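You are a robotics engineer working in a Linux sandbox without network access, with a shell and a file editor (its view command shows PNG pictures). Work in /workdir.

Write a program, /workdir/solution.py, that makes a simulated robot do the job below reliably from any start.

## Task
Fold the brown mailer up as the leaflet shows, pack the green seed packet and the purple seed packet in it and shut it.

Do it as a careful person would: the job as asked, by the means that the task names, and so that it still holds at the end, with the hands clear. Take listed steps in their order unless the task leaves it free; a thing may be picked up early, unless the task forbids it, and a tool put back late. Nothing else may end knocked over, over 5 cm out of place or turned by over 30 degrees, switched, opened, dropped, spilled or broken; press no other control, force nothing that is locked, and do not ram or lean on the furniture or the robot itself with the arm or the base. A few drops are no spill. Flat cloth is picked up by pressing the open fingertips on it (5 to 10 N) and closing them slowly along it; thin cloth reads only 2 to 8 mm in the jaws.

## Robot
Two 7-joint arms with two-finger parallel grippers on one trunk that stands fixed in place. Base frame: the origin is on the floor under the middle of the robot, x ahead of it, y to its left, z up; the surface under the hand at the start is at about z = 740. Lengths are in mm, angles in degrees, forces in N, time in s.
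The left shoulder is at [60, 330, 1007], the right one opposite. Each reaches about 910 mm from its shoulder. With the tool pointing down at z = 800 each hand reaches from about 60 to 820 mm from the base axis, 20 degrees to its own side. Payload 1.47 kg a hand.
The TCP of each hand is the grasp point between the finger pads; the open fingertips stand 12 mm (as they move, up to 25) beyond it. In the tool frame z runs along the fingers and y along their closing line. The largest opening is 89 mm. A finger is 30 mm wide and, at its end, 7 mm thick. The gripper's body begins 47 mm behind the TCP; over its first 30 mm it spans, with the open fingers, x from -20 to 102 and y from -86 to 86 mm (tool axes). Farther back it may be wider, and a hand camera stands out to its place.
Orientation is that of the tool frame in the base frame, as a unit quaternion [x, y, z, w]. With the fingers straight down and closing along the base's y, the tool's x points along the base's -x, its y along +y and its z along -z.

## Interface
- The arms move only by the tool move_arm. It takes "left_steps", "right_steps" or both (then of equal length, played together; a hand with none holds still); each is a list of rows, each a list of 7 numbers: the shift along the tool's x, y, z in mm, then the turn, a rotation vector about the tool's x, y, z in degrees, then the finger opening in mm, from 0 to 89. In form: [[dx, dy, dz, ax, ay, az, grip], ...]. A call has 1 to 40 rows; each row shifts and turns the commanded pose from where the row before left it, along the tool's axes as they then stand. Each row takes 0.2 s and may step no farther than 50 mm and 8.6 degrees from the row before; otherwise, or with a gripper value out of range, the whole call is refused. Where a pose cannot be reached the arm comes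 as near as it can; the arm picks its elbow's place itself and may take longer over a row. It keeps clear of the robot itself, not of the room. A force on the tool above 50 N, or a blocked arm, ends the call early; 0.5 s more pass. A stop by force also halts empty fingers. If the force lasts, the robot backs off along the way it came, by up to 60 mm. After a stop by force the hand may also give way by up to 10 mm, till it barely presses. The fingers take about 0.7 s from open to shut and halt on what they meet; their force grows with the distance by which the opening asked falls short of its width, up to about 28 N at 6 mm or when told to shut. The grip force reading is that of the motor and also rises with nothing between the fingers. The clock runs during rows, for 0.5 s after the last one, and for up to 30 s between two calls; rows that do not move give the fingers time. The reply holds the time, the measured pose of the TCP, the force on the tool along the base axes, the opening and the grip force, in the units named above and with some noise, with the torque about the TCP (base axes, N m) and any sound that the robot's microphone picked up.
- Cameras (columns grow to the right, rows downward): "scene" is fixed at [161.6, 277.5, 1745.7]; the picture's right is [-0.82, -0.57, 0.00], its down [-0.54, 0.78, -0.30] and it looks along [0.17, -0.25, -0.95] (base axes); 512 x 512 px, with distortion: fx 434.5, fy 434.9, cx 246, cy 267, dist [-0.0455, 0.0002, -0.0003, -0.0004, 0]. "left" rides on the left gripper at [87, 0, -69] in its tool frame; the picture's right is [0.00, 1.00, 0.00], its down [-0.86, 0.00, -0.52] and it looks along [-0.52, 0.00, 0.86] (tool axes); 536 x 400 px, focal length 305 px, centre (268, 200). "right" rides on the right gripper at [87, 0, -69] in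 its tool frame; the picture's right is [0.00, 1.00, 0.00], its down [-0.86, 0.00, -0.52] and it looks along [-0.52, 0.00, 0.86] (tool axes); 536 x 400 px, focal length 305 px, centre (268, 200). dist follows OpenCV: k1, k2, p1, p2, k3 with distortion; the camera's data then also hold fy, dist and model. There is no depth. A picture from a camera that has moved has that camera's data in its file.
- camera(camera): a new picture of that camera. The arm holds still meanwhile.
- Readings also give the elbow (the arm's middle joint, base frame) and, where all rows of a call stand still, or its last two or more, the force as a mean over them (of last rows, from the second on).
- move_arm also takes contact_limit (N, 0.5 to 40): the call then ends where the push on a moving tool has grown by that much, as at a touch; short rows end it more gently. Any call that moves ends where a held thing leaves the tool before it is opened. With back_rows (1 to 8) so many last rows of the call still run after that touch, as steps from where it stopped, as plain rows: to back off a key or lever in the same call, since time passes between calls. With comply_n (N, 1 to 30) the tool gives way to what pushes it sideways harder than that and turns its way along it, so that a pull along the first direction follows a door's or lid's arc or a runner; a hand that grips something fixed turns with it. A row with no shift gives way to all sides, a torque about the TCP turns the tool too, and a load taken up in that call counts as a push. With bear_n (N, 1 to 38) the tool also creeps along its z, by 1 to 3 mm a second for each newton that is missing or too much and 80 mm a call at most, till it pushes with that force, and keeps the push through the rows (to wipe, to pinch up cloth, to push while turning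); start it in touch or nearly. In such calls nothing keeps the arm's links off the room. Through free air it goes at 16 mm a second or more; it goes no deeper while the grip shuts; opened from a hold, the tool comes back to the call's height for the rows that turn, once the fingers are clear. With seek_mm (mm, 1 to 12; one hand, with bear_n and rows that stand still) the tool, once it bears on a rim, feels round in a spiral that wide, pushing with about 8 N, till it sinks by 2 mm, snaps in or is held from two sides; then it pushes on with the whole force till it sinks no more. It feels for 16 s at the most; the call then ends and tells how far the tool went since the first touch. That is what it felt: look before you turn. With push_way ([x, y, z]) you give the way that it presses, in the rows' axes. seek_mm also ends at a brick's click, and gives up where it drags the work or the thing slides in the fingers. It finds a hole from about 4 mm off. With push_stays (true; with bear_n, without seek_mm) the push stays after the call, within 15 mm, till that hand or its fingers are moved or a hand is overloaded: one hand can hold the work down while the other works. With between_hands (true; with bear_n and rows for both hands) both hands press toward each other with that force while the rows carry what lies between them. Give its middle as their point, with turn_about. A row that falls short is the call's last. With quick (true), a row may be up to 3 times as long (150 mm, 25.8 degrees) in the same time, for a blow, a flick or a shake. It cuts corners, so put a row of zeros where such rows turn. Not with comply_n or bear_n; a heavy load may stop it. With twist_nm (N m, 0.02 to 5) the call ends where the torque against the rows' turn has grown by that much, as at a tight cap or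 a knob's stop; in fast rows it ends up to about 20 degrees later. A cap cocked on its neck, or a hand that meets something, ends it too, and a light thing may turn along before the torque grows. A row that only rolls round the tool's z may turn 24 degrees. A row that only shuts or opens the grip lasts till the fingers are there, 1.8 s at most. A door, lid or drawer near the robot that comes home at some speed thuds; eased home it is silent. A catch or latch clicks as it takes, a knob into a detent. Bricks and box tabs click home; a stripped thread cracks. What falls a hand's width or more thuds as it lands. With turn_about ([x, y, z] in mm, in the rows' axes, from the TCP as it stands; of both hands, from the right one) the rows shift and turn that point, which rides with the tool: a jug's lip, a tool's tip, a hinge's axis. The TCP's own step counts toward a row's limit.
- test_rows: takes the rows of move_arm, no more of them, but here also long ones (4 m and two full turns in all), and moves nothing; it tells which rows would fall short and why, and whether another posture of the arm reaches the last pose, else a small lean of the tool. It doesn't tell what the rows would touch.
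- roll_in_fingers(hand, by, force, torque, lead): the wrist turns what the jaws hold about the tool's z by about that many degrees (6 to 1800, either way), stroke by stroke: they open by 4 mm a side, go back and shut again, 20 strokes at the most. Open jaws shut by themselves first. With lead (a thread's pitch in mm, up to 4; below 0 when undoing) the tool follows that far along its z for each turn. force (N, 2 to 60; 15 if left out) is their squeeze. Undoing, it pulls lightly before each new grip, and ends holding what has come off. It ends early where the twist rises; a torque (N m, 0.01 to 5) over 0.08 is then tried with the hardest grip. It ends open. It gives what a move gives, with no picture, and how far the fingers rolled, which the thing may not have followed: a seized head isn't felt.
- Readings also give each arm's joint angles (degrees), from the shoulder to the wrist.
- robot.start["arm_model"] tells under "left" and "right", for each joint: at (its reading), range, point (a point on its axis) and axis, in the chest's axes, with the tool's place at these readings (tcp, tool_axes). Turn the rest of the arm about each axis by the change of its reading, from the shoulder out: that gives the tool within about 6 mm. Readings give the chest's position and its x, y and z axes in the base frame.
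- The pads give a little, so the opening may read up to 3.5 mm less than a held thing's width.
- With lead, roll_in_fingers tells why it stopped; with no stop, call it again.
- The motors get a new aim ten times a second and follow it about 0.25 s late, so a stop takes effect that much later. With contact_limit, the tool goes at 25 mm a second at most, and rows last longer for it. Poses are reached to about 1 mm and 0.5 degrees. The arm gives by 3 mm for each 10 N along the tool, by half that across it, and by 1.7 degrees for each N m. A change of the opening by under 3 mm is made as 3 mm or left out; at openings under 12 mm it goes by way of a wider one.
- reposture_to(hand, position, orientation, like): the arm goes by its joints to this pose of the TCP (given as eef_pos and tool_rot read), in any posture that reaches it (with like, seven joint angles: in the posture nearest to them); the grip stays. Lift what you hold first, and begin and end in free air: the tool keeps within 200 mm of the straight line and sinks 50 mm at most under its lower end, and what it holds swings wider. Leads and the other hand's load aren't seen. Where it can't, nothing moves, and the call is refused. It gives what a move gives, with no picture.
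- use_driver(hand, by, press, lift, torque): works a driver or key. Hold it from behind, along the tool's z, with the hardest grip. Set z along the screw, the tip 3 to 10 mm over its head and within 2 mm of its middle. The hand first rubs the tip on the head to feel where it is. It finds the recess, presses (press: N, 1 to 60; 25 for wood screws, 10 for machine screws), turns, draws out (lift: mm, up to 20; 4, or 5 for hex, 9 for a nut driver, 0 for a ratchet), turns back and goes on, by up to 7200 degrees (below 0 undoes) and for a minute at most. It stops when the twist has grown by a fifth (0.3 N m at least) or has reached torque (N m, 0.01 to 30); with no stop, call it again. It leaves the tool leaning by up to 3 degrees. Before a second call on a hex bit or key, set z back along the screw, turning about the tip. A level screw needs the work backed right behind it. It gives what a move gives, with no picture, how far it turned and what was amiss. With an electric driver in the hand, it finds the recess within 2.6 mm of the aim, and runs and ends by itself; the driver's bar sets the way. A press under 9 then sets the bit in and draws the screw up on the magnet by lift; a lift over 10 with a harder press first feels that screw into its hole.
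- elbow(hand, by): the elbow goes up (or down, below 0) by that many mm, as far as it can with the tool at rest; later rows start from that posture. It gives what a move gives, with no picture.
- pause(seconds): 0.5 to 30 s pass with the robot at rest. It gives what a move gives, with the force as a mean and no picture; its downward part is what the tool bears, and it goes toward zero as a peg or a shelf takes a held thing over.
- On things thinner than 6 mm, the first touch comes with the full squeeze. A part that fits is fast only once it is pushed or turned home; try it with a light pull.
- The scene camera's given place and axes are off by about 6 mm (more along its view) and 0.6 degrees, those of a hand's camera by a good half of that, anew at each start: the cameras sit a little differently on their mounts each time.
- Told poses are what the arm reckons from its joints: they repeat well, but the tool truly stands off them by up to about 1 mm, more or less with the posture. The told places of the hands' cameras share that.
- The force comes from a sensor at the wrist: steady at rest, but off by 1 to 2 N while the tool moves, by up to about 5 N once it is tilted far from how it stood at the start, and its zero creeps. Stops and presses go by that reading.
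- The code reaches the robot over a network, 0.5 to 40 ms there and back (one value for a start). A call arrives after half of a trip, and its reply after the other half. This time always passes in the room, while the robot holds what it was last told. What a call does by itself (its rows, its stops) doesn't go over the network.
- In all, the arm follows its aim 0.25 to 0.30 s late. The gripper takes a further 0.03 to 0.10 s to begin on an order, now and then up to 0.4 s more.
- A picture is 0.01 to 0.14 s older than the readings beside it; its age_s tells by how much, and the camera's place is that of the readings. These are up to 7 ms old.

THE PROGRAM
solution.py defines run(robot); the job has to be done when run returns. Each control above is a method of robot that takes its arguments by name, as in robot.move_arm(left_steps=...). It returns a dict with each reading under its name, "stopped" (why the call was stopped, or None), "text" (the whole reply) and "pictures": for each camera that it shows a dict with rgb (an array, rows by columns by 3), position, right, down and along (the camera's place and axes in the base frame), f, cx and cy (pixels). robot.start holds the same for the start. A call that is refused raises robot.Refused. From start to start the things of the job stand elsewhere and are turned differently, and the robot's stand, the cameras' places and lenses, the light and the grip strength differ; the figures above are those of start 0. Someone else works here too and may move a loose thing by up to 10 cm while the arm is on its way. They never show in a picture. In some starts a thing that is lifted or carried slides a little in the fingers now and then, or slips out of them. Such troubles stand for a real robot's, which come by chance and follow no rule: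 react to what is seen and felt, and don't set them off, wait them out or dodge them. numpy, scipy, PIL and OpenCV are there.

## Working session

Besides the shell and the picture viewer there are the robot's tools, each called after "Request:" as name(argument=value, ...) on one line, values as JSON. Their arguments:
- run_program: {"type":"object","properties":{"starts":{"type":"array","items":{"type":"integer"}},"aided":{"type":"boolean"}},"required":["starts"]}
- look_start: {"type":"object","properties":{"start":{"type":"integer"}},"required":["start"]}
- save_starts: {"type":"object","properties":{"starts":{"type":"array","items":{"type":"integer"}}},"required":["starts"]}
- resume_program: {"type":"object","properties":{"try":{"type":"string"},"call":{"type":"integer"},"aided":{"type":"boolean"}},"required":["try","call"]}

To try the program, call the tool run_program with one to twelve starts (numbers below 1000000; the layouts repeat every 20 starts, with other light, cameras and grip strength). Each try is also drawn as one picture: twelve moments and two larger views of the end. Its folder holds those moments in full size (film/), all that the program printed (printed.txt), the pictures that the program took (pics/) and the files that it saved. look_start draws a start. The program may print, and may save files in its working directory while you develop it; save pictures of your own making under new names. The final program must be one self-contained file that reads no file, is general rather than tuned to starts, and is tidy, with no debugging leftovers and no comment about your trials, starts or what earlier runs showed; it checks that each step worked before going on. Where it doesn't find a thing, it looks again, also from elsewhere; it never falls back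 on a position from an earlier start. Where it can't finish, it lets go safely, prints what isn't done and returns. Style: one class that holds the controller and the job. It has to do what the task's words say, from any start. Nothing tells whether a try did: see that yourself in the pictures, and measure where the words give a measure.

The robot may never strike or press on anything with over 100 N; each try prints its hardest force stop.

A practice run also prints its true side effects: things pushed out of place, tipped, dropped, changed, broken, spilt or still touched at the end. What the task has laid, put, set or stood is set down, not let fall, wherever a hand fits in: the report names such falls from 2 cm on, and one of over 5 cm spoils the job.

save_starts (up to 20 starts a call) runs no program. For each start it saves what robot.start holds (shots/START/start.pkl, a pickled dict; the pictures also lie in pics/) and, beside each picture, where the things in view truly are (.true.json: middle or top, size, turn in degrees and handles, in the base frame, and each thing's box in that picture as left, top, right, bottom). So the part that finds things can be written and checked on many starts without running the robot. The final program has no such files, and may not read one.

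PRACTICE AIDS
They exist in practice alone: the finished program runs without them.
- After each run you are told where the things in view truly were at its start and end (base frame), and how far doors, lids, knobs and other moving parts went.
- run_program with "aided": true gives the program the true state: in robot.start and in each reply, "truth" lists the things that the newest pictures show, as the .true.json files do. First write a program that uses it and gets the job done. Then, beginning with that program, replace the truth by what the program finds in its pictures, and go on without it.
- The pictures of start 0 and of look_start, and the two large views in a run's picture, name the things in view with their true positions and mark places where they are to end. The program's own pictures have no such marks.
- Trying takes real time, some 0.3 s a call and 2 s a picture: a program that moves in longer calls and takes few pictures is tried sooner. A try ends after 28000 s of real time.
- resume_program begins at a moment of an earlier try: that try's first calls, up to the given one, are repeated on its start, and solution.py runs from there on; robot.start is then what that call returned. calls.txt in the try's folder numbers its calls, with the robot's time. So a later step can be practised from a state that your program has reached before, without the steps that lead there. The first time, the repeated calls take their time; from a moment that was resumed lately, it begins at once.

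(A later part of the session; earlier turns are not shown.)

```bash
cd /workdir; cat src/a_geometry.py src/b_poses.py
```

```text
"""Folds a roll-end mailer from its flat blank, packs two seed packets in it and shuts it.

Lengths are in mm, angles in degrees, forces in N. A hand pose is a tuple (TCP, tool axes,
finger opening). The mailer frame has its origin on the table under the middle of the base
panel, with u toward the lid, v to the left and z up; a place is its (x, y, yaw) on the table.
"""
import cv2
import numpy as np
from scipy.optimize import minimize
from scipy.spatial.transform import Rotation

SIGN = {'left': 1, 'right': -1}
OTHER = {'left': 'right', 'right': 'left'}
COLOURS = ('green', 'purple')
X, Y, Z = np.eye(3)


# ------------------------------------------------------------------------------- geometry

def vec(*values):
    return np.array(values, float)


def sind(angle):
    return np.sin(np.radians(angle))


def cosd(angle):
    return np.cos(np.radians(angle))


def unit(v):
    return v / np.maximum(np.linalg.norm(v, axis=-1, keepdims=True), 1e-9)


def dot(a, b):
    return (a * b).sum(-1)


def wrap(angle):
    return (angle + 180) % 360 - 180


def bearing(v):
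    return np.degrees(np.arctan2(v[..., 1], v[..., 0]))


def turn(axis, angle):
    """Rotation matrix about a unit axis, or a stack of them for an array of angles."""
    x, y, z = axis
    cross = np.array([[0, -z, y], [z, 0, -x], [-y, x, 0]], float)
    angle = np.asarray(angle, float)[..., None, None]
    return np.eye(3) + sind(angle) * cross + (1 - cosd(angle)) * (cross @ cross)


def turn_between(a, b):
    """Rotation vector, in the axes a, that leads from the axes a to the axes b."""
    return Rotation.from_matrix(a.T @ b).as_rotvec(degrees=True)


def grid(*axes):
    return np.stack(np.meshgrid(*axes, indexing='ij'), -1).reshape(-1, len(axes)).astype(float)


def spread(points, places):
    """Mailer-frame points as they lie at each of the places, z counted from the table."""
    places = np.atleast_2d(places)
    return points @ turn(Z, -places[:, 2]) + (places * (1, 1, 0))[:, None]


def sample(image, pixels, outside=0):
    """Interpolated values of an image at an array of (column, row) points."""
    flat = pixels.reshape(-1, 2).astype(np.float32)
    padded = np.pad(flat, ((0, 1000 - len(flat) % 1000), (0, 0))).reshape(-1, 1000, 2)
    values = cv2.remap(image, padded, None, cv2.INTER_LINEAR, borderValue=outside)
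    return values.reshape(-1)[:len(flat)].reshape(pixels.shape[:-1])


# ----------------------------------------------------------------------------- the mailer

def cut_pattern():
    """Panels of the blank: name -> (parent, point on the hinge, hinge axis, flat outline)."""
    def mirrored(half):
        return half + [(u, -v) for u, v in half[::-1]]

    panels = {
        'base': (None, (0, 0), X, mirrored([(-49, 78.5), (49, 78.5)])),
        'front wall': ('base', (-49, 0), Y,
                       mirrored([(-49, 75), (-109, 75), (-109, 10.5), (-101.5, 7.5), (-99, 2)])),
        'back wall': ('base', (49, 0), -Y, mirrored([(49, 75), (110, 75)])),
        'lid': ('back wall', (110, 0), -Y, mirrored([(110, 67), (204.5, 67)])),
        'flap': ('lid', (204.5, 0), -Y,
                 mirrored([(204.5, 62), (239, 62), (248, 59), (254.5, 51.5), (257.5, 42)])),
    }
    ear = [(52, 75), (52, 115), (55, 119), (91.5, 119), (106.5, 93), (107, 75)]
    wing = [(113, 67), (113.5, 77), (119.5, 90), (133, 104.5), (151, 118), (178.5, 118), (197, 67)]
    for side, s in SIGN.items():
        for name, parent, hinge, outline in (
                ('front ear', 'front wall', 75, [(-u, v) for u, v in ear]),
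                ('back ear', 'back wall', 75, ear),
                ('wall', 'base', 78.5, [(-50, 78.5), (50, 78.5), (50, 139.5), (-50, 139.5)]),
                ('rim', side + ' wall', 139.5, [(-46, 139.5), (46, 139.5), (46, 146), (-46, 146)]),
                ('inner wall', side + ' rim', 146, [(-46, 146), (46, 146), (43, 204), (-43, 204)]),
                ('wing', 'lid', 67, wing)):
            panels[f'{side} {name}'] = (parent, (0, s * hinge), s * X, [(u, s * v) for u, v in outline])
    return panels


CARD = 3.0
PANELS = cut_pattern()
NAMES = list(PANELS)
PLAN_CORNER = vec(-115, -210)
PACKET = vec(80, 52, 18)


def draw_plan():
    """The flat blank as a 1 mm map of panel numbers, -1 beside the card."""
    plan = np.full((420, 380), -1, np.int32)
    for number, (*_, outline) in enumerate(PANELS.values()):
        cv2.fillPoly(plan, [np.round(outline - PLAN_CORNER).astype(np.int32)], number)
    return plan


PLAN = draw_plan()


def panel_at(flat):
    column, row = np.moveaxis(np.round(flat[..., :2] - PLAN_CORNER), -1, 0)
    return PLAN[np.clip(row, 0, 419).astype(int), np.clip(column, 0, 379).astype(int)]


def outline_samples():
    """Points along all panels' edges: panel number, flat point, outward normal, cut or not."""
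    found = []
    for number, (*_, outline) in enumerate(PANELS.values()):
        corners = np.c_[outline, np.full(len(outline), CARD / 2)]
        way_round = np.sign(cv2.contourArea(np.float32(outline), True))
        for a, b in zip(corners, np.roll(corners, -1, 0)):
            count = max(1, round(np.linalg.norm(b - a) / 5))
            normal = way_round * np.cross(unit(b - a), Z)
            found += [(number, a + (b - a) * (k + 0.5) / count, normal) for k in range(count)]
    numbers, points, normals = map(np.array, zip(*found))
    return numbers, points, normals, panel_at(points + 1.6 * normals) < 0


def face_samples(spacing):
    """Points all over the panels: panel number, flat point."""
    points = grid(np.arange(-105, 260, spacing), np.arange(-200, 205, spacing), [CARD / 2])
    numbers = panel_at(points)
    return numbers[numbers >= 0], points[numbers >= 0]


EDGE_PANEL, EDGE_POINT, EDGE_NORMAL, EDGE_CUT = outline_samples()
FACE_PANEL, FACE_POINT = face_samples(16)


def folded(angles):
    """Rotations and shifts that take each panel from the flat blank to the given fold angles."""
    rotations, shifts = [np.eye(3)], [np.zeros(3)]
    for name in NAMES[1:]:
        parent, hinge, axis, _ = PANELS[name]
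        rotation, shift = rotations[NAMES.index(parent)], shifts[NAMES.index(parent)]
        bend, hinge = turn(axis, angles.get(name, 0)), vec(*hinge, CARD / 2)
        rotations.append(rotation @ bend)
        shifts.append(rotation @ (hinge - bend @ hinge) + shift)
    return np.array(rotations), np.array(shifts)


def carried(shape, numbers, flat_points):
    rotations, shifts = shape
    return np.einsum('nij,nj->ni', rotations[numbers], flat_points) + shifts[numbers]


def mailer_points(shape):
    return np.vstack([carried(shape, EDGE_PANEL[::2], EDGE_POINT[::2]), carried(shape, FACE_PANEL, FACE_POINT)])


def hanging_on(name):
    """Numbers of a panel and of all that are hinged to it further out."""
    return [NAMES.index(name)] + [n for child in NAMES if PANELS[child][0] == name for n in hanging_on(child)]


def card_depth(shape, eye, rays):
    """How far each ray runs from the eye till it meets card; infinite where it meets none."""
    rotations, shifts = shape
    origin = np.einsum('kji,kj->ki', rotations, eye - shifts)[:, None]
    rays = rays @ rotations
    depth = (CARD / 2 - origin[..., 2]) / (rays[..., 2] + 1e-9)
    hit = panel_at(origin + depth[..., None] * rays) == np.arange(len(NAMES))[:, None]
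    return np.where(hit & (depth > 0), depth, np.inf).min(0)


# ------------------------------------------------------------------------------- the hand

CAMERA_AT = vec(87, 0, -69)
CAMERA_AXES = np.array([Y, (-cosd(31), 0, -sind(31)), (-sind(31), 0, cosd(31))])
CORNERS = grid((-1, 1), (-1, 1), (-1, 1))
SKIN = np.array([p for p in grid((-1, 0, 1), (-1, 0, 1), (-1, -0.5, 0, 0.5, 1)) if abs(p).max() == 1])


def reach(opening):
    """How far the fingertips stand beyond the TCP."""
    return np.sqrt(55 ** 2 - (opening / 2 - 9) ** 2) - 30


def hand_boxes(pose):
    """The hand at a pose as boxes (middles, half sizes, axes); the last is the camera."""
    def bar(start, end, half_x, half_y):
        along = vec(0, *end) - vec(0, *start)
        axes = np.column_stack([X, np.cross(unit(along), X), unit(along)])
        return vec(0, *start) + along / 2, (half_x, half_y, np.linalg.norm(along) / 2), axes

    position, axes, opening = pose
    tip, half, square = reach(opening), opening / 2, np.eye(3)
    knuckle_y = np.interp(opening, (0, 45, 89), (46, 65, 79))
    knuckle_z = np.interp(opening, (0, 45, 89), (-38, -50, -68))
    boxes = []
    for s in (-1, 1):
        boxes += [((0, s * (half + 3), tip - 20), (15.5, 3, 20), square),
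                  ((0, s * (half + 6), tip - 26), (15.5, 6, 18), square),
                  bar((s * (half + 9), tip - 44), (s * (half + 28), tip - 63), 15, 7),
                  bar((s * (half + 9), tip - 44), (s * 20, -76), 14, 6),
                  bar((s * (half + 24), tip - 61), (s * (knuckle_y + 3), knuckle_z), 7, 6),
                  bar((s * knuckle_y, knuckle_z + 4), (s * 40, -88), 7, 6)]
    boxes += [((4, 0, -70), (25, 50, 23), square), ((1, 0, -122), (35, 48, 30), square),
              ((-46, 0, -101), (13, 17, 22), square), ((0, 0, -215), (38, 38, 65), square),
              ((55, 0, -110), (6, 6, 29), turn(Y, 59)), ((88, 0, -84), (15, 15, 15), turn(Y, -31))]
    middles, sizes, turns = (np.array(part, float) for part in zip(*boxes))
    return position + middles @ axes.T, sizes, axes @ turns


def box_points(boxes, pattern=SKIN):
    middles, sizes, axes = boxes
    return (middles[:, None] + (pattern * sizes[:, None]) @ axes.transpose(0, 2, 1)).reshape(-1, 3)


def box_distance(boxes, points):
    middles, sizes, axes = boxes
    beyond = np.abs((points - middles[:, None]) @ axes) - sizes[:, None]
    return np.linalg.norm(np.maximum(beyond, 0), axis=-1).min()


def box_depth(boxes, eye, rays, margin):
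    """How far each ray runs from the eye till it meets one of the boxes, grown by a margin."""
    middles, sizes, axes = boxes
    origin, rays = (eye - middles[:, None]) @ axes, rays @ axes + 1e-9
    a, b = (-sizes[:, None] - margin - origin) / rays, (sizes[:, None] + margin - origin) / rays
    enter, leave = np.minimum(a, b).max(-1), np.maximum(a, b).min(-1)
    return np.where((enter < leave) & (enter > 0), enter, np.inf).min(0)


# ------------------------------------------------------------------------------ hand poses

def down(azimuth):
    """Tool axes with the fingers straight down and the camera on the side of the azimuth."""
    return turn(Z, azimuth) @ np.diag([1.0, -1.0, -1.0])


def lean(azimuth, tilt):
    """Rotation that leans the hand's body toward the azimuth."""
    return turn((-sind(azimuth), cosd(azimuth), 0), tilt)


def tips_at(point, axes, opening=0, toward=None, out=0):
    """Pose with the middle of the fingertips at a point.

    With toward, it is the tip of the finger that lies that way, out mm behind its pad.
    """
    aside = 0 if toward is None else (opening / 2 + out) * np.sign(axes[:, 1] @ toward)
    return vec(*point) - axes @ vec(0, aside, reach(opening)), axes, opening


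def lowest_tip(pose):
    """The middle of the lowest edge of the fingertips."""
    position, axes, opening = pose
    corners = position + grid((-15, 15), (-opening / 2 - 5, opening / 2 + 5), [reach(opening)]) @ axes.T
    return corners[corners[:, 2] < corners[:, 2].min() + 2].mean(0)


def pressing(point, axes, opening):
    return vec(*point) - lowest_tip((np.zeros(3), axes, opening)), axes, opening


def moved(pose, shift):
    return pose[0] + shift, pose[1], pose[2]


def opened(pose, opening):
    return pose[0], pose[1], opening


def swung(pose, pivot, rotation):
    return pivot + rotation @ (pose[0] - pivot), rotation @ pose[1], pose[2]


def looking(eye, target, azimuth, opening=0):
    """Pose whose camera looks from eye at target, the picture's top toward the azimuth."""
    along = unit(vec(*target) - eye)
    right = unit(np.cross(along, (cosd(azimuth), sind(azimuth), 0)))
    axes = np.array([right, np.cross(along, right), along]).T @ CAMERA_AXES
    return vec(*eye) - axes @ CAMERA_AT, axes, opening


# Poses in the mailer frame. s is +1 for the left hand or side and -1 for the right.

SLIDE = pressing((0, 0, CARD), down(0), 89)
BASE_HOLD = pressing((42, 0, CARD), lean(0, 45) @ down(0), 89)
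FRONT_HINGE = vec(-49, 0, CARD / 2)


def wall_pinch(s):
    return tips_at((-49, 40 * s, 28), lean(90 * s, 15) @ down(90 * s))


def back_hold(s):
    return pressing((84, 45 * s, CARD), lean(90 * s, 20) @ lean(0, 25) @ down(0), 0)


def side_hold(s):
    return pressing((0, 172 * s, CARD), lean(90 * s, 12) @ down(90 * s), 60)


def rim_hold(s):
    return tips_at((-5, 86.5 * s, 62), lean(90 * s, 20) @ down(90 * s), 60)


def front_bite(s):
    """One pad against the edge of the flat front wall."""
    return tips_at((-109, 30 * s, 0), lean(180, 2.5) @ down(-90 * s), 89, -X)


def front_push(s, angle):
    """One finger driving the front wall over: first by its edge, then on its face."""
    axes = lean(180, 20) @ down(-90 * s)
    along, under = vec(-cosd(angle), 0, sind(angle)), vec(-sind(angle), 0, -cosd(angle))
    hinge = FRONT_HINGE + Y * np.interp(angle, (60, 120), (30 * s, 0))
    if angle < 70:
        return tips_at(hinge + 60 * along + CARD / 2 * under + 12 * axes[:, 2], axes, 50, -X)
    return tips_at(hinge + 47 * along + CARD / 2 * under, axes, 24, -X)


def base_raised(pinch, angle):
    """The pinch on the front wall, with the base swung up about the back wall's crease."""
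    shift = 98 * vec(1 - cosd(angle), 0, sind(angle))
    return moved(swung(pinch, FRONT_HINGE, turn(Y, 0.4 * angle)), shift)


def back_push(s, angle):
    """Shut fingers driving the back wall over: by the wing while the lid is in the way."""
    axes = lean(0, 20) @ down(90 * s)
    along, under = vec(cosd(angle), 0, sind(angle)), vec(sind(angle), 0, -cosd(angle))
    hinge = vec(49, s * np.interp(angle, (110, 130), (95, 0)), CARD / 2) + CARD / 2 * under
    if angle < 72:
        return tips_at(hinge + 143 * along + 20 * axes[:, 2], axes, 0, -X, 12)
    radius = np.interp(angle, (110, 135), (123, 47))
    return tips_at(hinge + radius * along, axes, 0, -X, np.interp(angle, (72, 110), (12, 6)))


def flap_follower(angle, radius):
    """Where a fingertip 30 mm wide is while it swings a flap about an upright crease.

    Returns its distances in from the panel that bears the flap and out from the crease.
    """
    corner = -15 if angle <= 90 else 15
    return (radius * sind(angle) - CARD / 2 * cosd(angle) + corner,
            radius * cosd(angle) + CARD / 2 * sind(angle))


def ear_push(s, end, angle):
    """end is -1 for the front ear and +1 for the back ear."""
    inward, out = flap_follower(angle, 34 if angle <= 90 else np.interp(angle, (135, 155), (20, 30)))
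    return tips_at((end * (49 - inward), s * (79.2 + out), 10), lean(90 * s, 45) @ down(180))


def wing_push(s, angle, lid):
    inward, out = flap_follower(angle, 34)
    give = -5 * cosd(angle) * (angle > 15) - 40 * sind(lid)
    return tips_at((49 - inward + give, s * (70.4 + out), 102), lean(90 * s, 55) @ down(180))


def side_pose(s, v, z, tilt, opening):
    """The tip of the inner finger at (v, z) in the cross-section of a side wall."""
    return tips_at((-16, s * v, z), lean(90 * s, tilt) @ down(180), opening, -s * Y, 3)


def side_sweep(s):
    """Shut fingers go under the inner wall, stand the side up and lay the inner wall over."""
    way = ((220, 26), (187, 26), (177, 48), (152.5, 80.5), (117.5, 101.5), (80, 106.5),
           (56.5, 101), (44.5, 90.5), (37, 78), (34.5, 69))
    return [side_pose(s, v, z, 45, 0) for v, z in way]


def side_roll(s):
    """One finger rolls the inner wall down while the other comes to back the outer wall."""
    way = ((145, 88, 0, 60), (117.5, 94, 0, 60), (78.5, 94.5, 0, 60), (48.5, 82, 0, 66), (39, 67.5, 0, 66),
           (38.5, 57.5, 0, 60), (36.5, 48.5, 0, 46), (37.5, 38, -2, 41), (42, 28, -5, 38), (50.5, 21, -7, 32))
    return [side_pose(s, *point) for point in way]


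def side_clamp(s):
    return [tips_at((-16, s * v, 18), lean(90 * s, tilt) @ down(180)) for v, tilt in ((73.5, -3.5), (75, 0))]


def side_seat(s):
    return tips_at((-10, 74 * s, 64), down(180))


def upright(angle):
    """Direction in the lid's cross-section, leaning from the vertical toward the front."""
    return vec(-sind(angle), 0, cosd(angle))


LID_HINGE = vec(49, 0, 62.5)
LID_LENGTH = 94.5


def flap_pinch(s, lid, tilt, opening=0):
    point = LID_HINGE + LID_LENGTH * upright(lid) + 22 * upright(tilt) + 5 * s * Y
    return tips_at(point, lean(180, tilt) @ down(90 * s), opening)


def lid_push(lid):
    """Shut fingers behind the lid."""
    u, _, z = LID_HINGE + 80 * upright(lid) + CARD / 2 * upright(lid - 90)
    return tips_at((max(u, 50.5 - LID_LENGTH * sind(lid)) + 15.5, 0, z), down(0))


def tuck_grip(s, lid, flap, tilt, radius=35, slack=0):
    """One fingertip on the flap and the other on the lid, so that the opening sets the bend."""
    point = LID_HINGE + LID_LENGTH * upright(lid) + radius * upright(lid + flap) \
        + CARD / 2 * upright(lid + flap - 90)
    normal = upright(lid - 90)
    opening = (CARD / 2 - (point - LID_HINGE) @ normal) / (upright(tilt - 90) @ normal)
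    point = point + slack / 2 * upright(tilt + 90) + 5 * s * Y
    return tips_at(point, lean(180, tilt) @ down(90 * s), min(89, opening + slack), -X)


def tuck_way(s):
    """The flap is bent past the square, so that its end comes down inside the front wall."""
    way = ((33, 76, -14), (37, 89, -5), (42, 102, 3), (47, 113, 10), (53, 117, 15), (59, 116, 18),
           (64, 112, 20, 32))
    return [tuck_grip(s, *point) for point in way]


def lid_press(s, lid, radius, tilt):
    """The back finger on the lid, the front finger clear of the front wall."""
    point = LID_HINGE + radius * upright(lid) + CARD / 2 * upright(lid - 90) + 5 * s * Y
    return tips_at(point, lean(180, tilt) @ down(90 * s), 75, X)


def lid_way(s):
    way = ((66, 50, 20), (70, 55, 14), (76, 65, 7), (83, 75, 0), (88, 80, 0))
    return [lid_press(s, *point) for point in way]


def packet_grip(x, y, yaw, bottom, opening):
    """Fingers on the long sides of a packet; the hand leans toward its camera, clear of the lid."""
    position, axes, _ = tips_at((x, y, bottom + 7), lean(yaw, 15) @ down(yaw), PACKET[1])
    return position, axes, opening


def needs(step, side):
    """What a step asks of the mailer's place, done by the hand on that side.

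    Returns the hands' strokes, and the points under which there has to be table.
    """
    s, other = SIGN[side], OTHER[side]
    pinch, base = (other, [wall_pinch(-s)]), [(-40, -60), (-40, 60), (45, -60), (45, 60)]
    if step == 'front':
        push = [front_bite(s)] + [front_push(s, a) for a in (15, 90, 150)]
        return [(other, [BASE_HOLD]), (side, push)], base + [(-120, 15 * s), (-120, 45 * s)]
    if step == 'back':
        swing = [base_raised(wall_pinch(s), a) for a in (0, 50, 100)]
        push = [back_push(s, a) for a in (25, 70, 110, 145)] + [moved(back_push(s, 100), 70 * X)]
        return ([(side, swing), (side, push), (other, [back_hold(-s)]), (other, [side_hold(-s)])],
                base + [(-35, -175 * s), (35, -175 * s)])
    if step == 'ears':
        return [pinch, (side, [ear_push(s, end, a) for end in (-1, 1) for a in (-50, 0, 165)])], base
    if step == 'side':
        sweep = side_sweep(s)
        return [pinch, (side, [sweep[0], sweep[4], sweep[-1]]), (side, side_roll(s)[::3])], base
    if step == 'wing':
        wing = [moved(wing_push(s, 0, 0), (14, 40 * s, 0)), wing_push(s, 165, 0)]
        return [pinch, (side, wing)], base
    if step == 'lid':
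        wing = [moved(wing_push(s, 0, 0), (14, 40 * s, 0)), wing_push(s, 165, 0)]
        crease = [moved(flap_pinch(s, 0, 0, 40), 50 * Z), flap_pinch(s, -90, 30)]
        push = [moved(lid_push(-42), (12, 0, 70)), lid_push(70)]
        tuck = [tuck_grip(s, 30, 62, -20), tuck_way(s)[-1], lid_way(s)[-1]]
        return [(other, [rim_hold(-s)]), (side, wing), (side, crease), (side, push), (side, tuck)], base
    return [(side, [packet_grip(0, 165 * s, 180, 25, 52), packet_grip(0, 0, 180, 75, 52),
                    packet_grip(0, 0, 180, CARD, 52)])], base


# ------------------------------------------------------------------------- map of the table

CELL = 5
MAP_CORNER = vec(0, -800)
MAP_POINTS = (grid(np.arange(200), np.arange(320)) * CELL + MAP_CORNER).reshape(200, 320, 2)


def map_value(image, points):
    cells = np.round((points[..., :2] - MAP_CORNER) / CELL).astype(int)
    return image[np.clip(cells[..., 0], 0, image.shape[0] - 1), np.clip(cells[..., 1], 0, image.shape[1] - 1)]


def map_of(points):
    image = np.zeros(MAP_POINTS.shape[:2], np.uint8)
    cells = np.round((points[..., :2].reshape(-1, 2) - MAP_CORNER) / CELL).astype(int)
    image[tuple(np.clip(cells, 0, np.array(image.shape) - 1).T)] = 1
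    return image > 0


def distance_to(mask):
    return CELL * cv2.distanceTransform(np.uint8(~mask), cv2.DIST_L2, 5)


def packet_points(place):
    return spread(grid(np.linspace(-40, 40, 17), np.linspace(-26, 26, 11), [PACKET[2]]), place)[0]
```

```bash
cd /workdir; cat src/c_motion.py
```

```text
class Packer:
    """The controller and the job. A step that doesn't work out raises RuntimeError."""

    def __init__(self, robot):
        self.robot = robot
        self.reading = robot.start
        self.arms = {hand: self.read_arm(hand) for hand in SIGN}
        self.aim = {hand: self.measured(hand) for hand in SIGN}
        self.zero = {hand: np.zeros(3) for hand in SIGN}
        self.duty = dict.fromkeys(SIGN)
        self.load = dict.fromkeys(SIGN)
        self.clicks = 0
        self.white = {hand: np.ones(3) for hand in SIGN}
        self.mount = {hand: np.zeros(6) for hand in SIGN}
        self.table = 740.0
        self.survey_views = []
        self.blocked = np.ones(MAP_POINTS.shape[:2], bool)
        self.support = ~self.blocked
        self.heights = np.full(self.blocked.shape, 120.0)
        self.place = None
        self.angles = dict.fromkeys(NAMES, 0.0)
        self.packets = {}
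        self.packed = []
        self.done = set()

    # ------------------------------------------------------------------------- kinematics

    def read_arm(self, hand):
        model = self.robot.start['arm_model'][hand]
        chest, axes = vec(*self.robot.start['chest position']), np.array(self.robot.start['chest axes'])
        return dict(at=vec(*model['at']), range=np.array(model['range']),
                    point=np.array(model['point']) @ axes + chest, axis=unit(np.array(model['axis']) @ axes),
                    tcp=vec(*model['tcp']) @ axes + chest, tool=(np.array(model['tool_axes']) @ axes).T)

    def forward(self, hand, joints):
        """TCPs, tool axes, and points and directions of the joints' axes, for rows of joint angles."""
        arm = self.arms[hand]
        rotation, shift = np.tile(np.eye(3), (len(joints), 1, 1)), np.zeros((len(joints), 3))
        points, axes = [], []
        for point, axis, angle in zip(arm['point'], arm['axis'], (joints - arm['at']).T):
            points.append(rotation @ point + shift)
            axes.append(rotation @ axis)
            rotation = rotation @ turn(axis, angle)
            shift = points[-1] - rotation @ point
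        return rotation @ arm['tcp'] + shift, rotation @ arm['tool'], np.stack(points, 1), np.stack(axes, 1)

    def solve(self, hand, positions, tools):
        """Joint angles with the elbow up for rows of tool poses, and the degrees they have to spare."""
        arm = self.arms[hand]
        joints = np.tile(vec(0, 0, 0, 110, 0, 70, 0), (len(positions), 1))
        joints[:, 0] = bearing(positions - 250 * tools[:, :, 2] - arm['point'][0]) * np.sign(arm['axis'][0, 2])
        _, now, _, axes = self.forward(hand, joints)
        joints[:, 6] = np.degrees(np.arctan2(dot(np.cross(now[:, :, 0], tools[:, :, 0]), axes[:, 6]),
                                             dot(now[:, :, 0], tools[:, :, 0])))
        used = [0, 1, 3, 4, 5, 6]
        for _ in range(16):
            tcp, now, points, axes = self.forward(hand, joints)
            miss = np.c_[(positions - tcp) / 300, Rotation.from_matrix(tools @ now.transpose(0, 2, 1)).as_rotvec()]
            slopes = np.concatenate([np.cross(axes, tcp[:, None] - points) / 300, axes], 2)[:, used]
            change = np.degrees(np.linalg.solve(slopes @ slopes.transpose(0, 2, 1) + 1e-3 * np.eye(6),
                                                slopes @ miss[..., None])[..., 0])
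            joints[:, used] += change * np.minimum(1, 20 / (np.abs(change).max(1, keepdims=True) + 1e-9))
        joints[:, 6] = wrap(joints[:, 6])
        # The elbow must not come straight, nor the wrist in line with the forearm.
        low = np.maximum(arm['range'][:, 0], (-180, -180, -180, 22, -180, 5, -180))
        spare = np.minimum(joints - low, arm['range'][:, 1] - joints).min(1)
        wrist_out = np.linalg.norm((points[:, 4:] - arm['point'][0])[..., :2], axis=-1).min(1)
        sound = (np.linalg.norm(miss, axis=1) < 0.01) & (wrist_out > 150) & (points[:, 4:, 0].min(1) > 60)
        return joints, np.where(sound, spare, -1)

    def spare(self, hand, poses):
        return self.solve(hand, np.array([p[0] for p in poses]), np.array([p[1] for p in poses]))[1]

    def joints(self, hand):
        return vec(*self.reading[hand + '_joint angles'])

    def forearm(self, hand, joints):
        """Points along the forearm and the wrist, for rows of joint angles."""
        points = self.forward(hand, joints)[2]
        shares = np.linspace(0.2, 1, 5)[:, None]
        return np.concatenate([points[:, 3:4] + shares * (points[:, 4:5] - points[:, 3:4]), points[:, 6:]], 1)

    # ----------------------------------------------------------------------------- moving

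    def measured(self, hand):
        return (vec(*self.reading[hand + '_eef_pos']), Rotation.from_quat(self.reading[hand + '_tool_rot']).as_matrix(),
                float(np.clip(self.reading[hand + '_width'], 0, 89)))

    def world(self, pose, place=None):
        x, y, yaw = self.place if place is None else place
        return moved(swung(pose, np.zeros(3), turn(Z, yaw)), (x, y, self.table))

    def local(self, pose):
        x, y, yaw = self.place
        return swung(moved(pose, -vec(x, y, self.table)), np.zeros(3), turn(Z, -yaw))

    def tare(self, hand):
        self.zero[hand] = vec(*self.reading[hand + '_wrist_force'])

    def force(self, hand):
        """The force on a hand since it was tared, in the mailer's axes."""
        return turn(Z, -self.place[2]) @ (vec(*self.reading[hand + '_wrist_force']) - self.zero[hand])

    def move(self, paths, step=30, sweep=8, rest=0, limit=None):
        """Leads hands together through base-frame poses. False if a push of limit N ended it."""
        ends = {hand: [self.aim[hand]] for hand in paths}
        for goals in zip(*paths.values()):
            legs = [(way, way[-1], goal, turn_between(way[-1][1], goal[1])) for way, goal in zip(ends.values(), goals)]
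            count = int(max(max(np.linalg.norm(goal[0] - start[0]) / step, np.linalg.norm(twist) / sweep)
                            for _, start, goal, twist in legs) - 1e-6) + 1
            for way, start, goal, twist in legs:
                way += [(start[0] + k * (goal[0] - start[0]),
                         start[1] @ Rotation.from_rotvec(k * twist, degrees=True).as_matrix(), goal[2])
                        for k in np.arange(1, count + 1) / count]
        ends = {hand: way[1:] + way[-1:] * rest for hand, way in ends.items()}
        options = {} if limit is None else {'contact_limit': limit}
        while any(ends.values()):
            rows = {}
            for hand, way in ends.items():
                rows[hand + '_steps'] = [
                    [*map(float, a[1].T @ (b[0] - a[0])), *map(float, turn_between(a[1], b[1])), float(b[2])]
                    for a, b in zip([self.aim[hand]] + way, way[:40])]
            self.reading = self.robot.move_arm(**rows, **options)
            self.clicks += 'click' in self.reading['text']
            stopped, short = self.reading['stopped'], 'out of reach' in self.reading['text']
            played = 40
            if stopped:
                hand, way = next(iter(ends.items()))
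                played = np.argmin([np.linalg.norm(pose[0] - self.measured(hand)[0]) for pose in way[:40]])
            for hand, way in ends.items():
                self.aim[hand] = way[:played + bool(stopped)][-1]
                if stopped or short:
                    self.aim[hand] = opened(self.measured(hand), self.aim[hand][2])
                ends[hand] = way[played:]
            if short:
                raise RuntimeError('a pose is out of reach')
            if stopped and 'held thing left' in stopped:
                if any(self.load[hand] for hand in paths):
                    raise RuntimeError('the packet slipped out of the fingers')
            elif stopped and limit and 'blocked' not in stopped and 'passed its limit' not in stopped:
                return False
            elif stopped:
                raise RuntimeError(stopped)
        return True

    def go(self, hand, poses, **options):
        """Leads a hand through mailer-frame poses."""
        return self.move({hand: [self.world(pose) for pose in poses]}, **options)

    def ease(self, hand, poses, limit=12, **options):
        """The same, where nothing should resist."""
        if not self.go(hand, poses, limit=limit, **options):
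            raise RuntimeError(f'the {hand} hand met something in its way')

    def nudge(self, hand, shift, **options):
        return self.go(hand, [moved(self.local(self.aim[hand]), shift)], **options)

    def set_grip(self, hand, opening):
        self.move({hand: [opened(self.aim[hand], opening)]}, rest=3)
        return self.reading[hand + '_width']

    def bear(self, hand, push, level=True):
        """Creeps until the hand presses down with that force; with level, without a side force."""
        give = vec(0.15 * level, 0.15 * level, 0.28)
        for _ in range(8):
            miss = push * Z - self.force(hand)
            if abs(miss[2]) < max(1, 0.15 * push) and np.abs(miss * give).max() < 0.7:
                return
            self.nudge(hand, np.clip(-give * miss, -4, 4))
        if abs(push - self.force(hand)[2]) > max(2, 0.4 * push):
            raise RuntimeError(f'the {hand} hand found nothing to press on')

    def clearance(self, hand, poses):
        """Distance of the hand at base-frame poses from the mailer, the other arm and the room."""
        other = OTHER[hand]
        near = box_points(hand_boxes(self.aim[other]))
        if self.place is not None:
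            near = np.vstack([near, mailer_points(self.shape())])
        links = self.forearm(other, self.joints(other)[None])[0]
        joints, spare = self.solve(hand, np.array([p[0] for p in poses]), np.array([p[1] for p in poses]))
        heights, room = self.with_packets(self.heights), []
        for pose, own_links in zip(poses, self.forearm(hand, joints)):
            boxes = hand_boxes(pose)
            if self.load[hand]:
                held = (pose[0] + 17 * pose[1][:, 2], PACKET / 2, pose[1] @ turn(Y, 15))
                boxes = [np.concatenate([part, [extra]]) for part, extra in zip(boxes, held)]
            corners = box_points(boxes, CORNERS)
            room.append(min(box_distance(boxes, near), box_distance(boxes, links) - 45,
                            np.linalg.norm(own_links[:, None] - links, axis=-1).min() - 100,
                            (corners[:, 2] - self.table - map_value(heights, corners)).min()))
        return np.where(spare > 0, room, -1000)

    def route(self, hand, goal):
        """A free way to a base-frame pose, or None. The wrist turns as its joints allow."""
        start, first = self.aim[hand], self.joints(hand)
        last, spare = self.solve(hand, goal[0][None], goal[1][None])
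        margins = self.clearance(hand, [start, goal])
        if spare[0] < 3 or margins[1] < -1:
            return None
        needed = min(12, *(margins[margins > -1000] - 1))
        shares = np.linspace(0, 1, 11)
        tools = self.forward(hand, first + shares[:, None] * (last - first))[1]
        tools = [start[1], *Rotation.from_matrix(tools[1:-1]).as_matrix(), goal[1]]
        for height, aside in ((0, 0), (110, 0), (180, 0), (260, 0), (110, 110), (180, 110), (260, 110),
                              (320, 0), (320, 110), (260, 220)):
            a, b = (p + max(0, self.table + height - p[2]) * Z for p in (start[0], goal[0]))
            bulge = aside * unit((self.arms[hand]['point'][0] - (a + b) / 2) * (0.3, 1, 0))
            way = [(start[0] + k * (a - start[0]), start[1], start[2]) for k in (0.33, 0.66)]
            way += [(a + k * (b - a) + min(1, 4 * k, 4 - 4 * k) * bulge, tool, goal[2] if k else start[2])
                    for k, tool in zip(shares, tools)]
            way += [moved(goal, k * (b - goal[0])) for k in (0.66, 0.33, 0)]
            if self.clearance(hand, way).min() >= needed:
                return [pose for pose, before in zip(way, [start] + way)
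                        if np.linalg.norm(pose[0] - before[0]) > 0.1 or pose[1] is not before[1]] or [goal]
        return None

    def travel(self, hand, *goals):
        """Takes a hand through free air to the first of the base-frame poses that it can get to."""
        for _ in range(2):
            way = next(filter(None, (self.route(hand, goal) for goal in goals)), None)
            if way:
                self.move({hand: way}, step=25 if self.load[hand] else 45, sweep=8.5)
                return self.straighten(hand)
            if self.duty[OTHER[hand]]:
                break
            self.withdraw(OTHER[hand])
        raise RuntimeError(f'the {hand} hand finds no free way')

    def straighten(self, hand):
        """Brings the elbow back up if it has wandered."""
        position, axes, _ = self.aim[hand]
        joints = self.solve(hand, position[None], axes[None])[0][0]
        if np.abs(joints - self.joints(hand)).max() > 30 and not self.load[hand]:
            self.reading = self.robot.reposture_to(
                hand=hand, position=position.tolist(), like=joints.tolist(),
                orientation=Rotation.from_matrix(axes).as_quat().tolist())

    def withdraw(self, hand):
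        """Takes an idle hand up and out of the way."""
        goal = (vec(330, 420 * SIGN[hand], self.table + 330), down(0), self.aim[hand][2])
        way = self.route(hand, goal) if np.linalg.norm(self.aim[hand][0] - goal[0]) > 5 else None
        if way:
            self.move({hand: way}, step=45, sweep=8.5)

    def back_off(self):
        """Lets go of everything and draws both hands out of the work, for a fresh try."""
        for hand in sorted(SIGN, key=lambda h: self.duty[h] is not None):
            try:
                self.aim[hand] = opened(self.measured(hand), self.aim[hand][2])
                if self.load[hand] and self.reading[hand + '_width'] > 10:
                    self.move({hand: [moved(self.aim[hand], (self.table - self.aim[hand][0][2]) * Z)]}, limit=4)
                    self.set_grip(hand, 62)
                elif self.aim[hand][2] < 10 and self.reading[hand + '_width'] > 1.5:
                    self.set_grip(hand, self.reading[hand + '_width'] + 18)
                self.load[hand] = self.duty[hand] = None
                position, axes, _ = self.aim[hand]
                if position[2] < self.table + 200:
                    self.move({hand: [moved(self.aim[hand], 35 * Z - 50 * axes[:, 2])]}, step=12)
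            except (RuntimeError, self.robot.Refused) as trouble:
                print(f'backing off: {trouble}')
            self.load[hand] = self.duty[hand] = None
```

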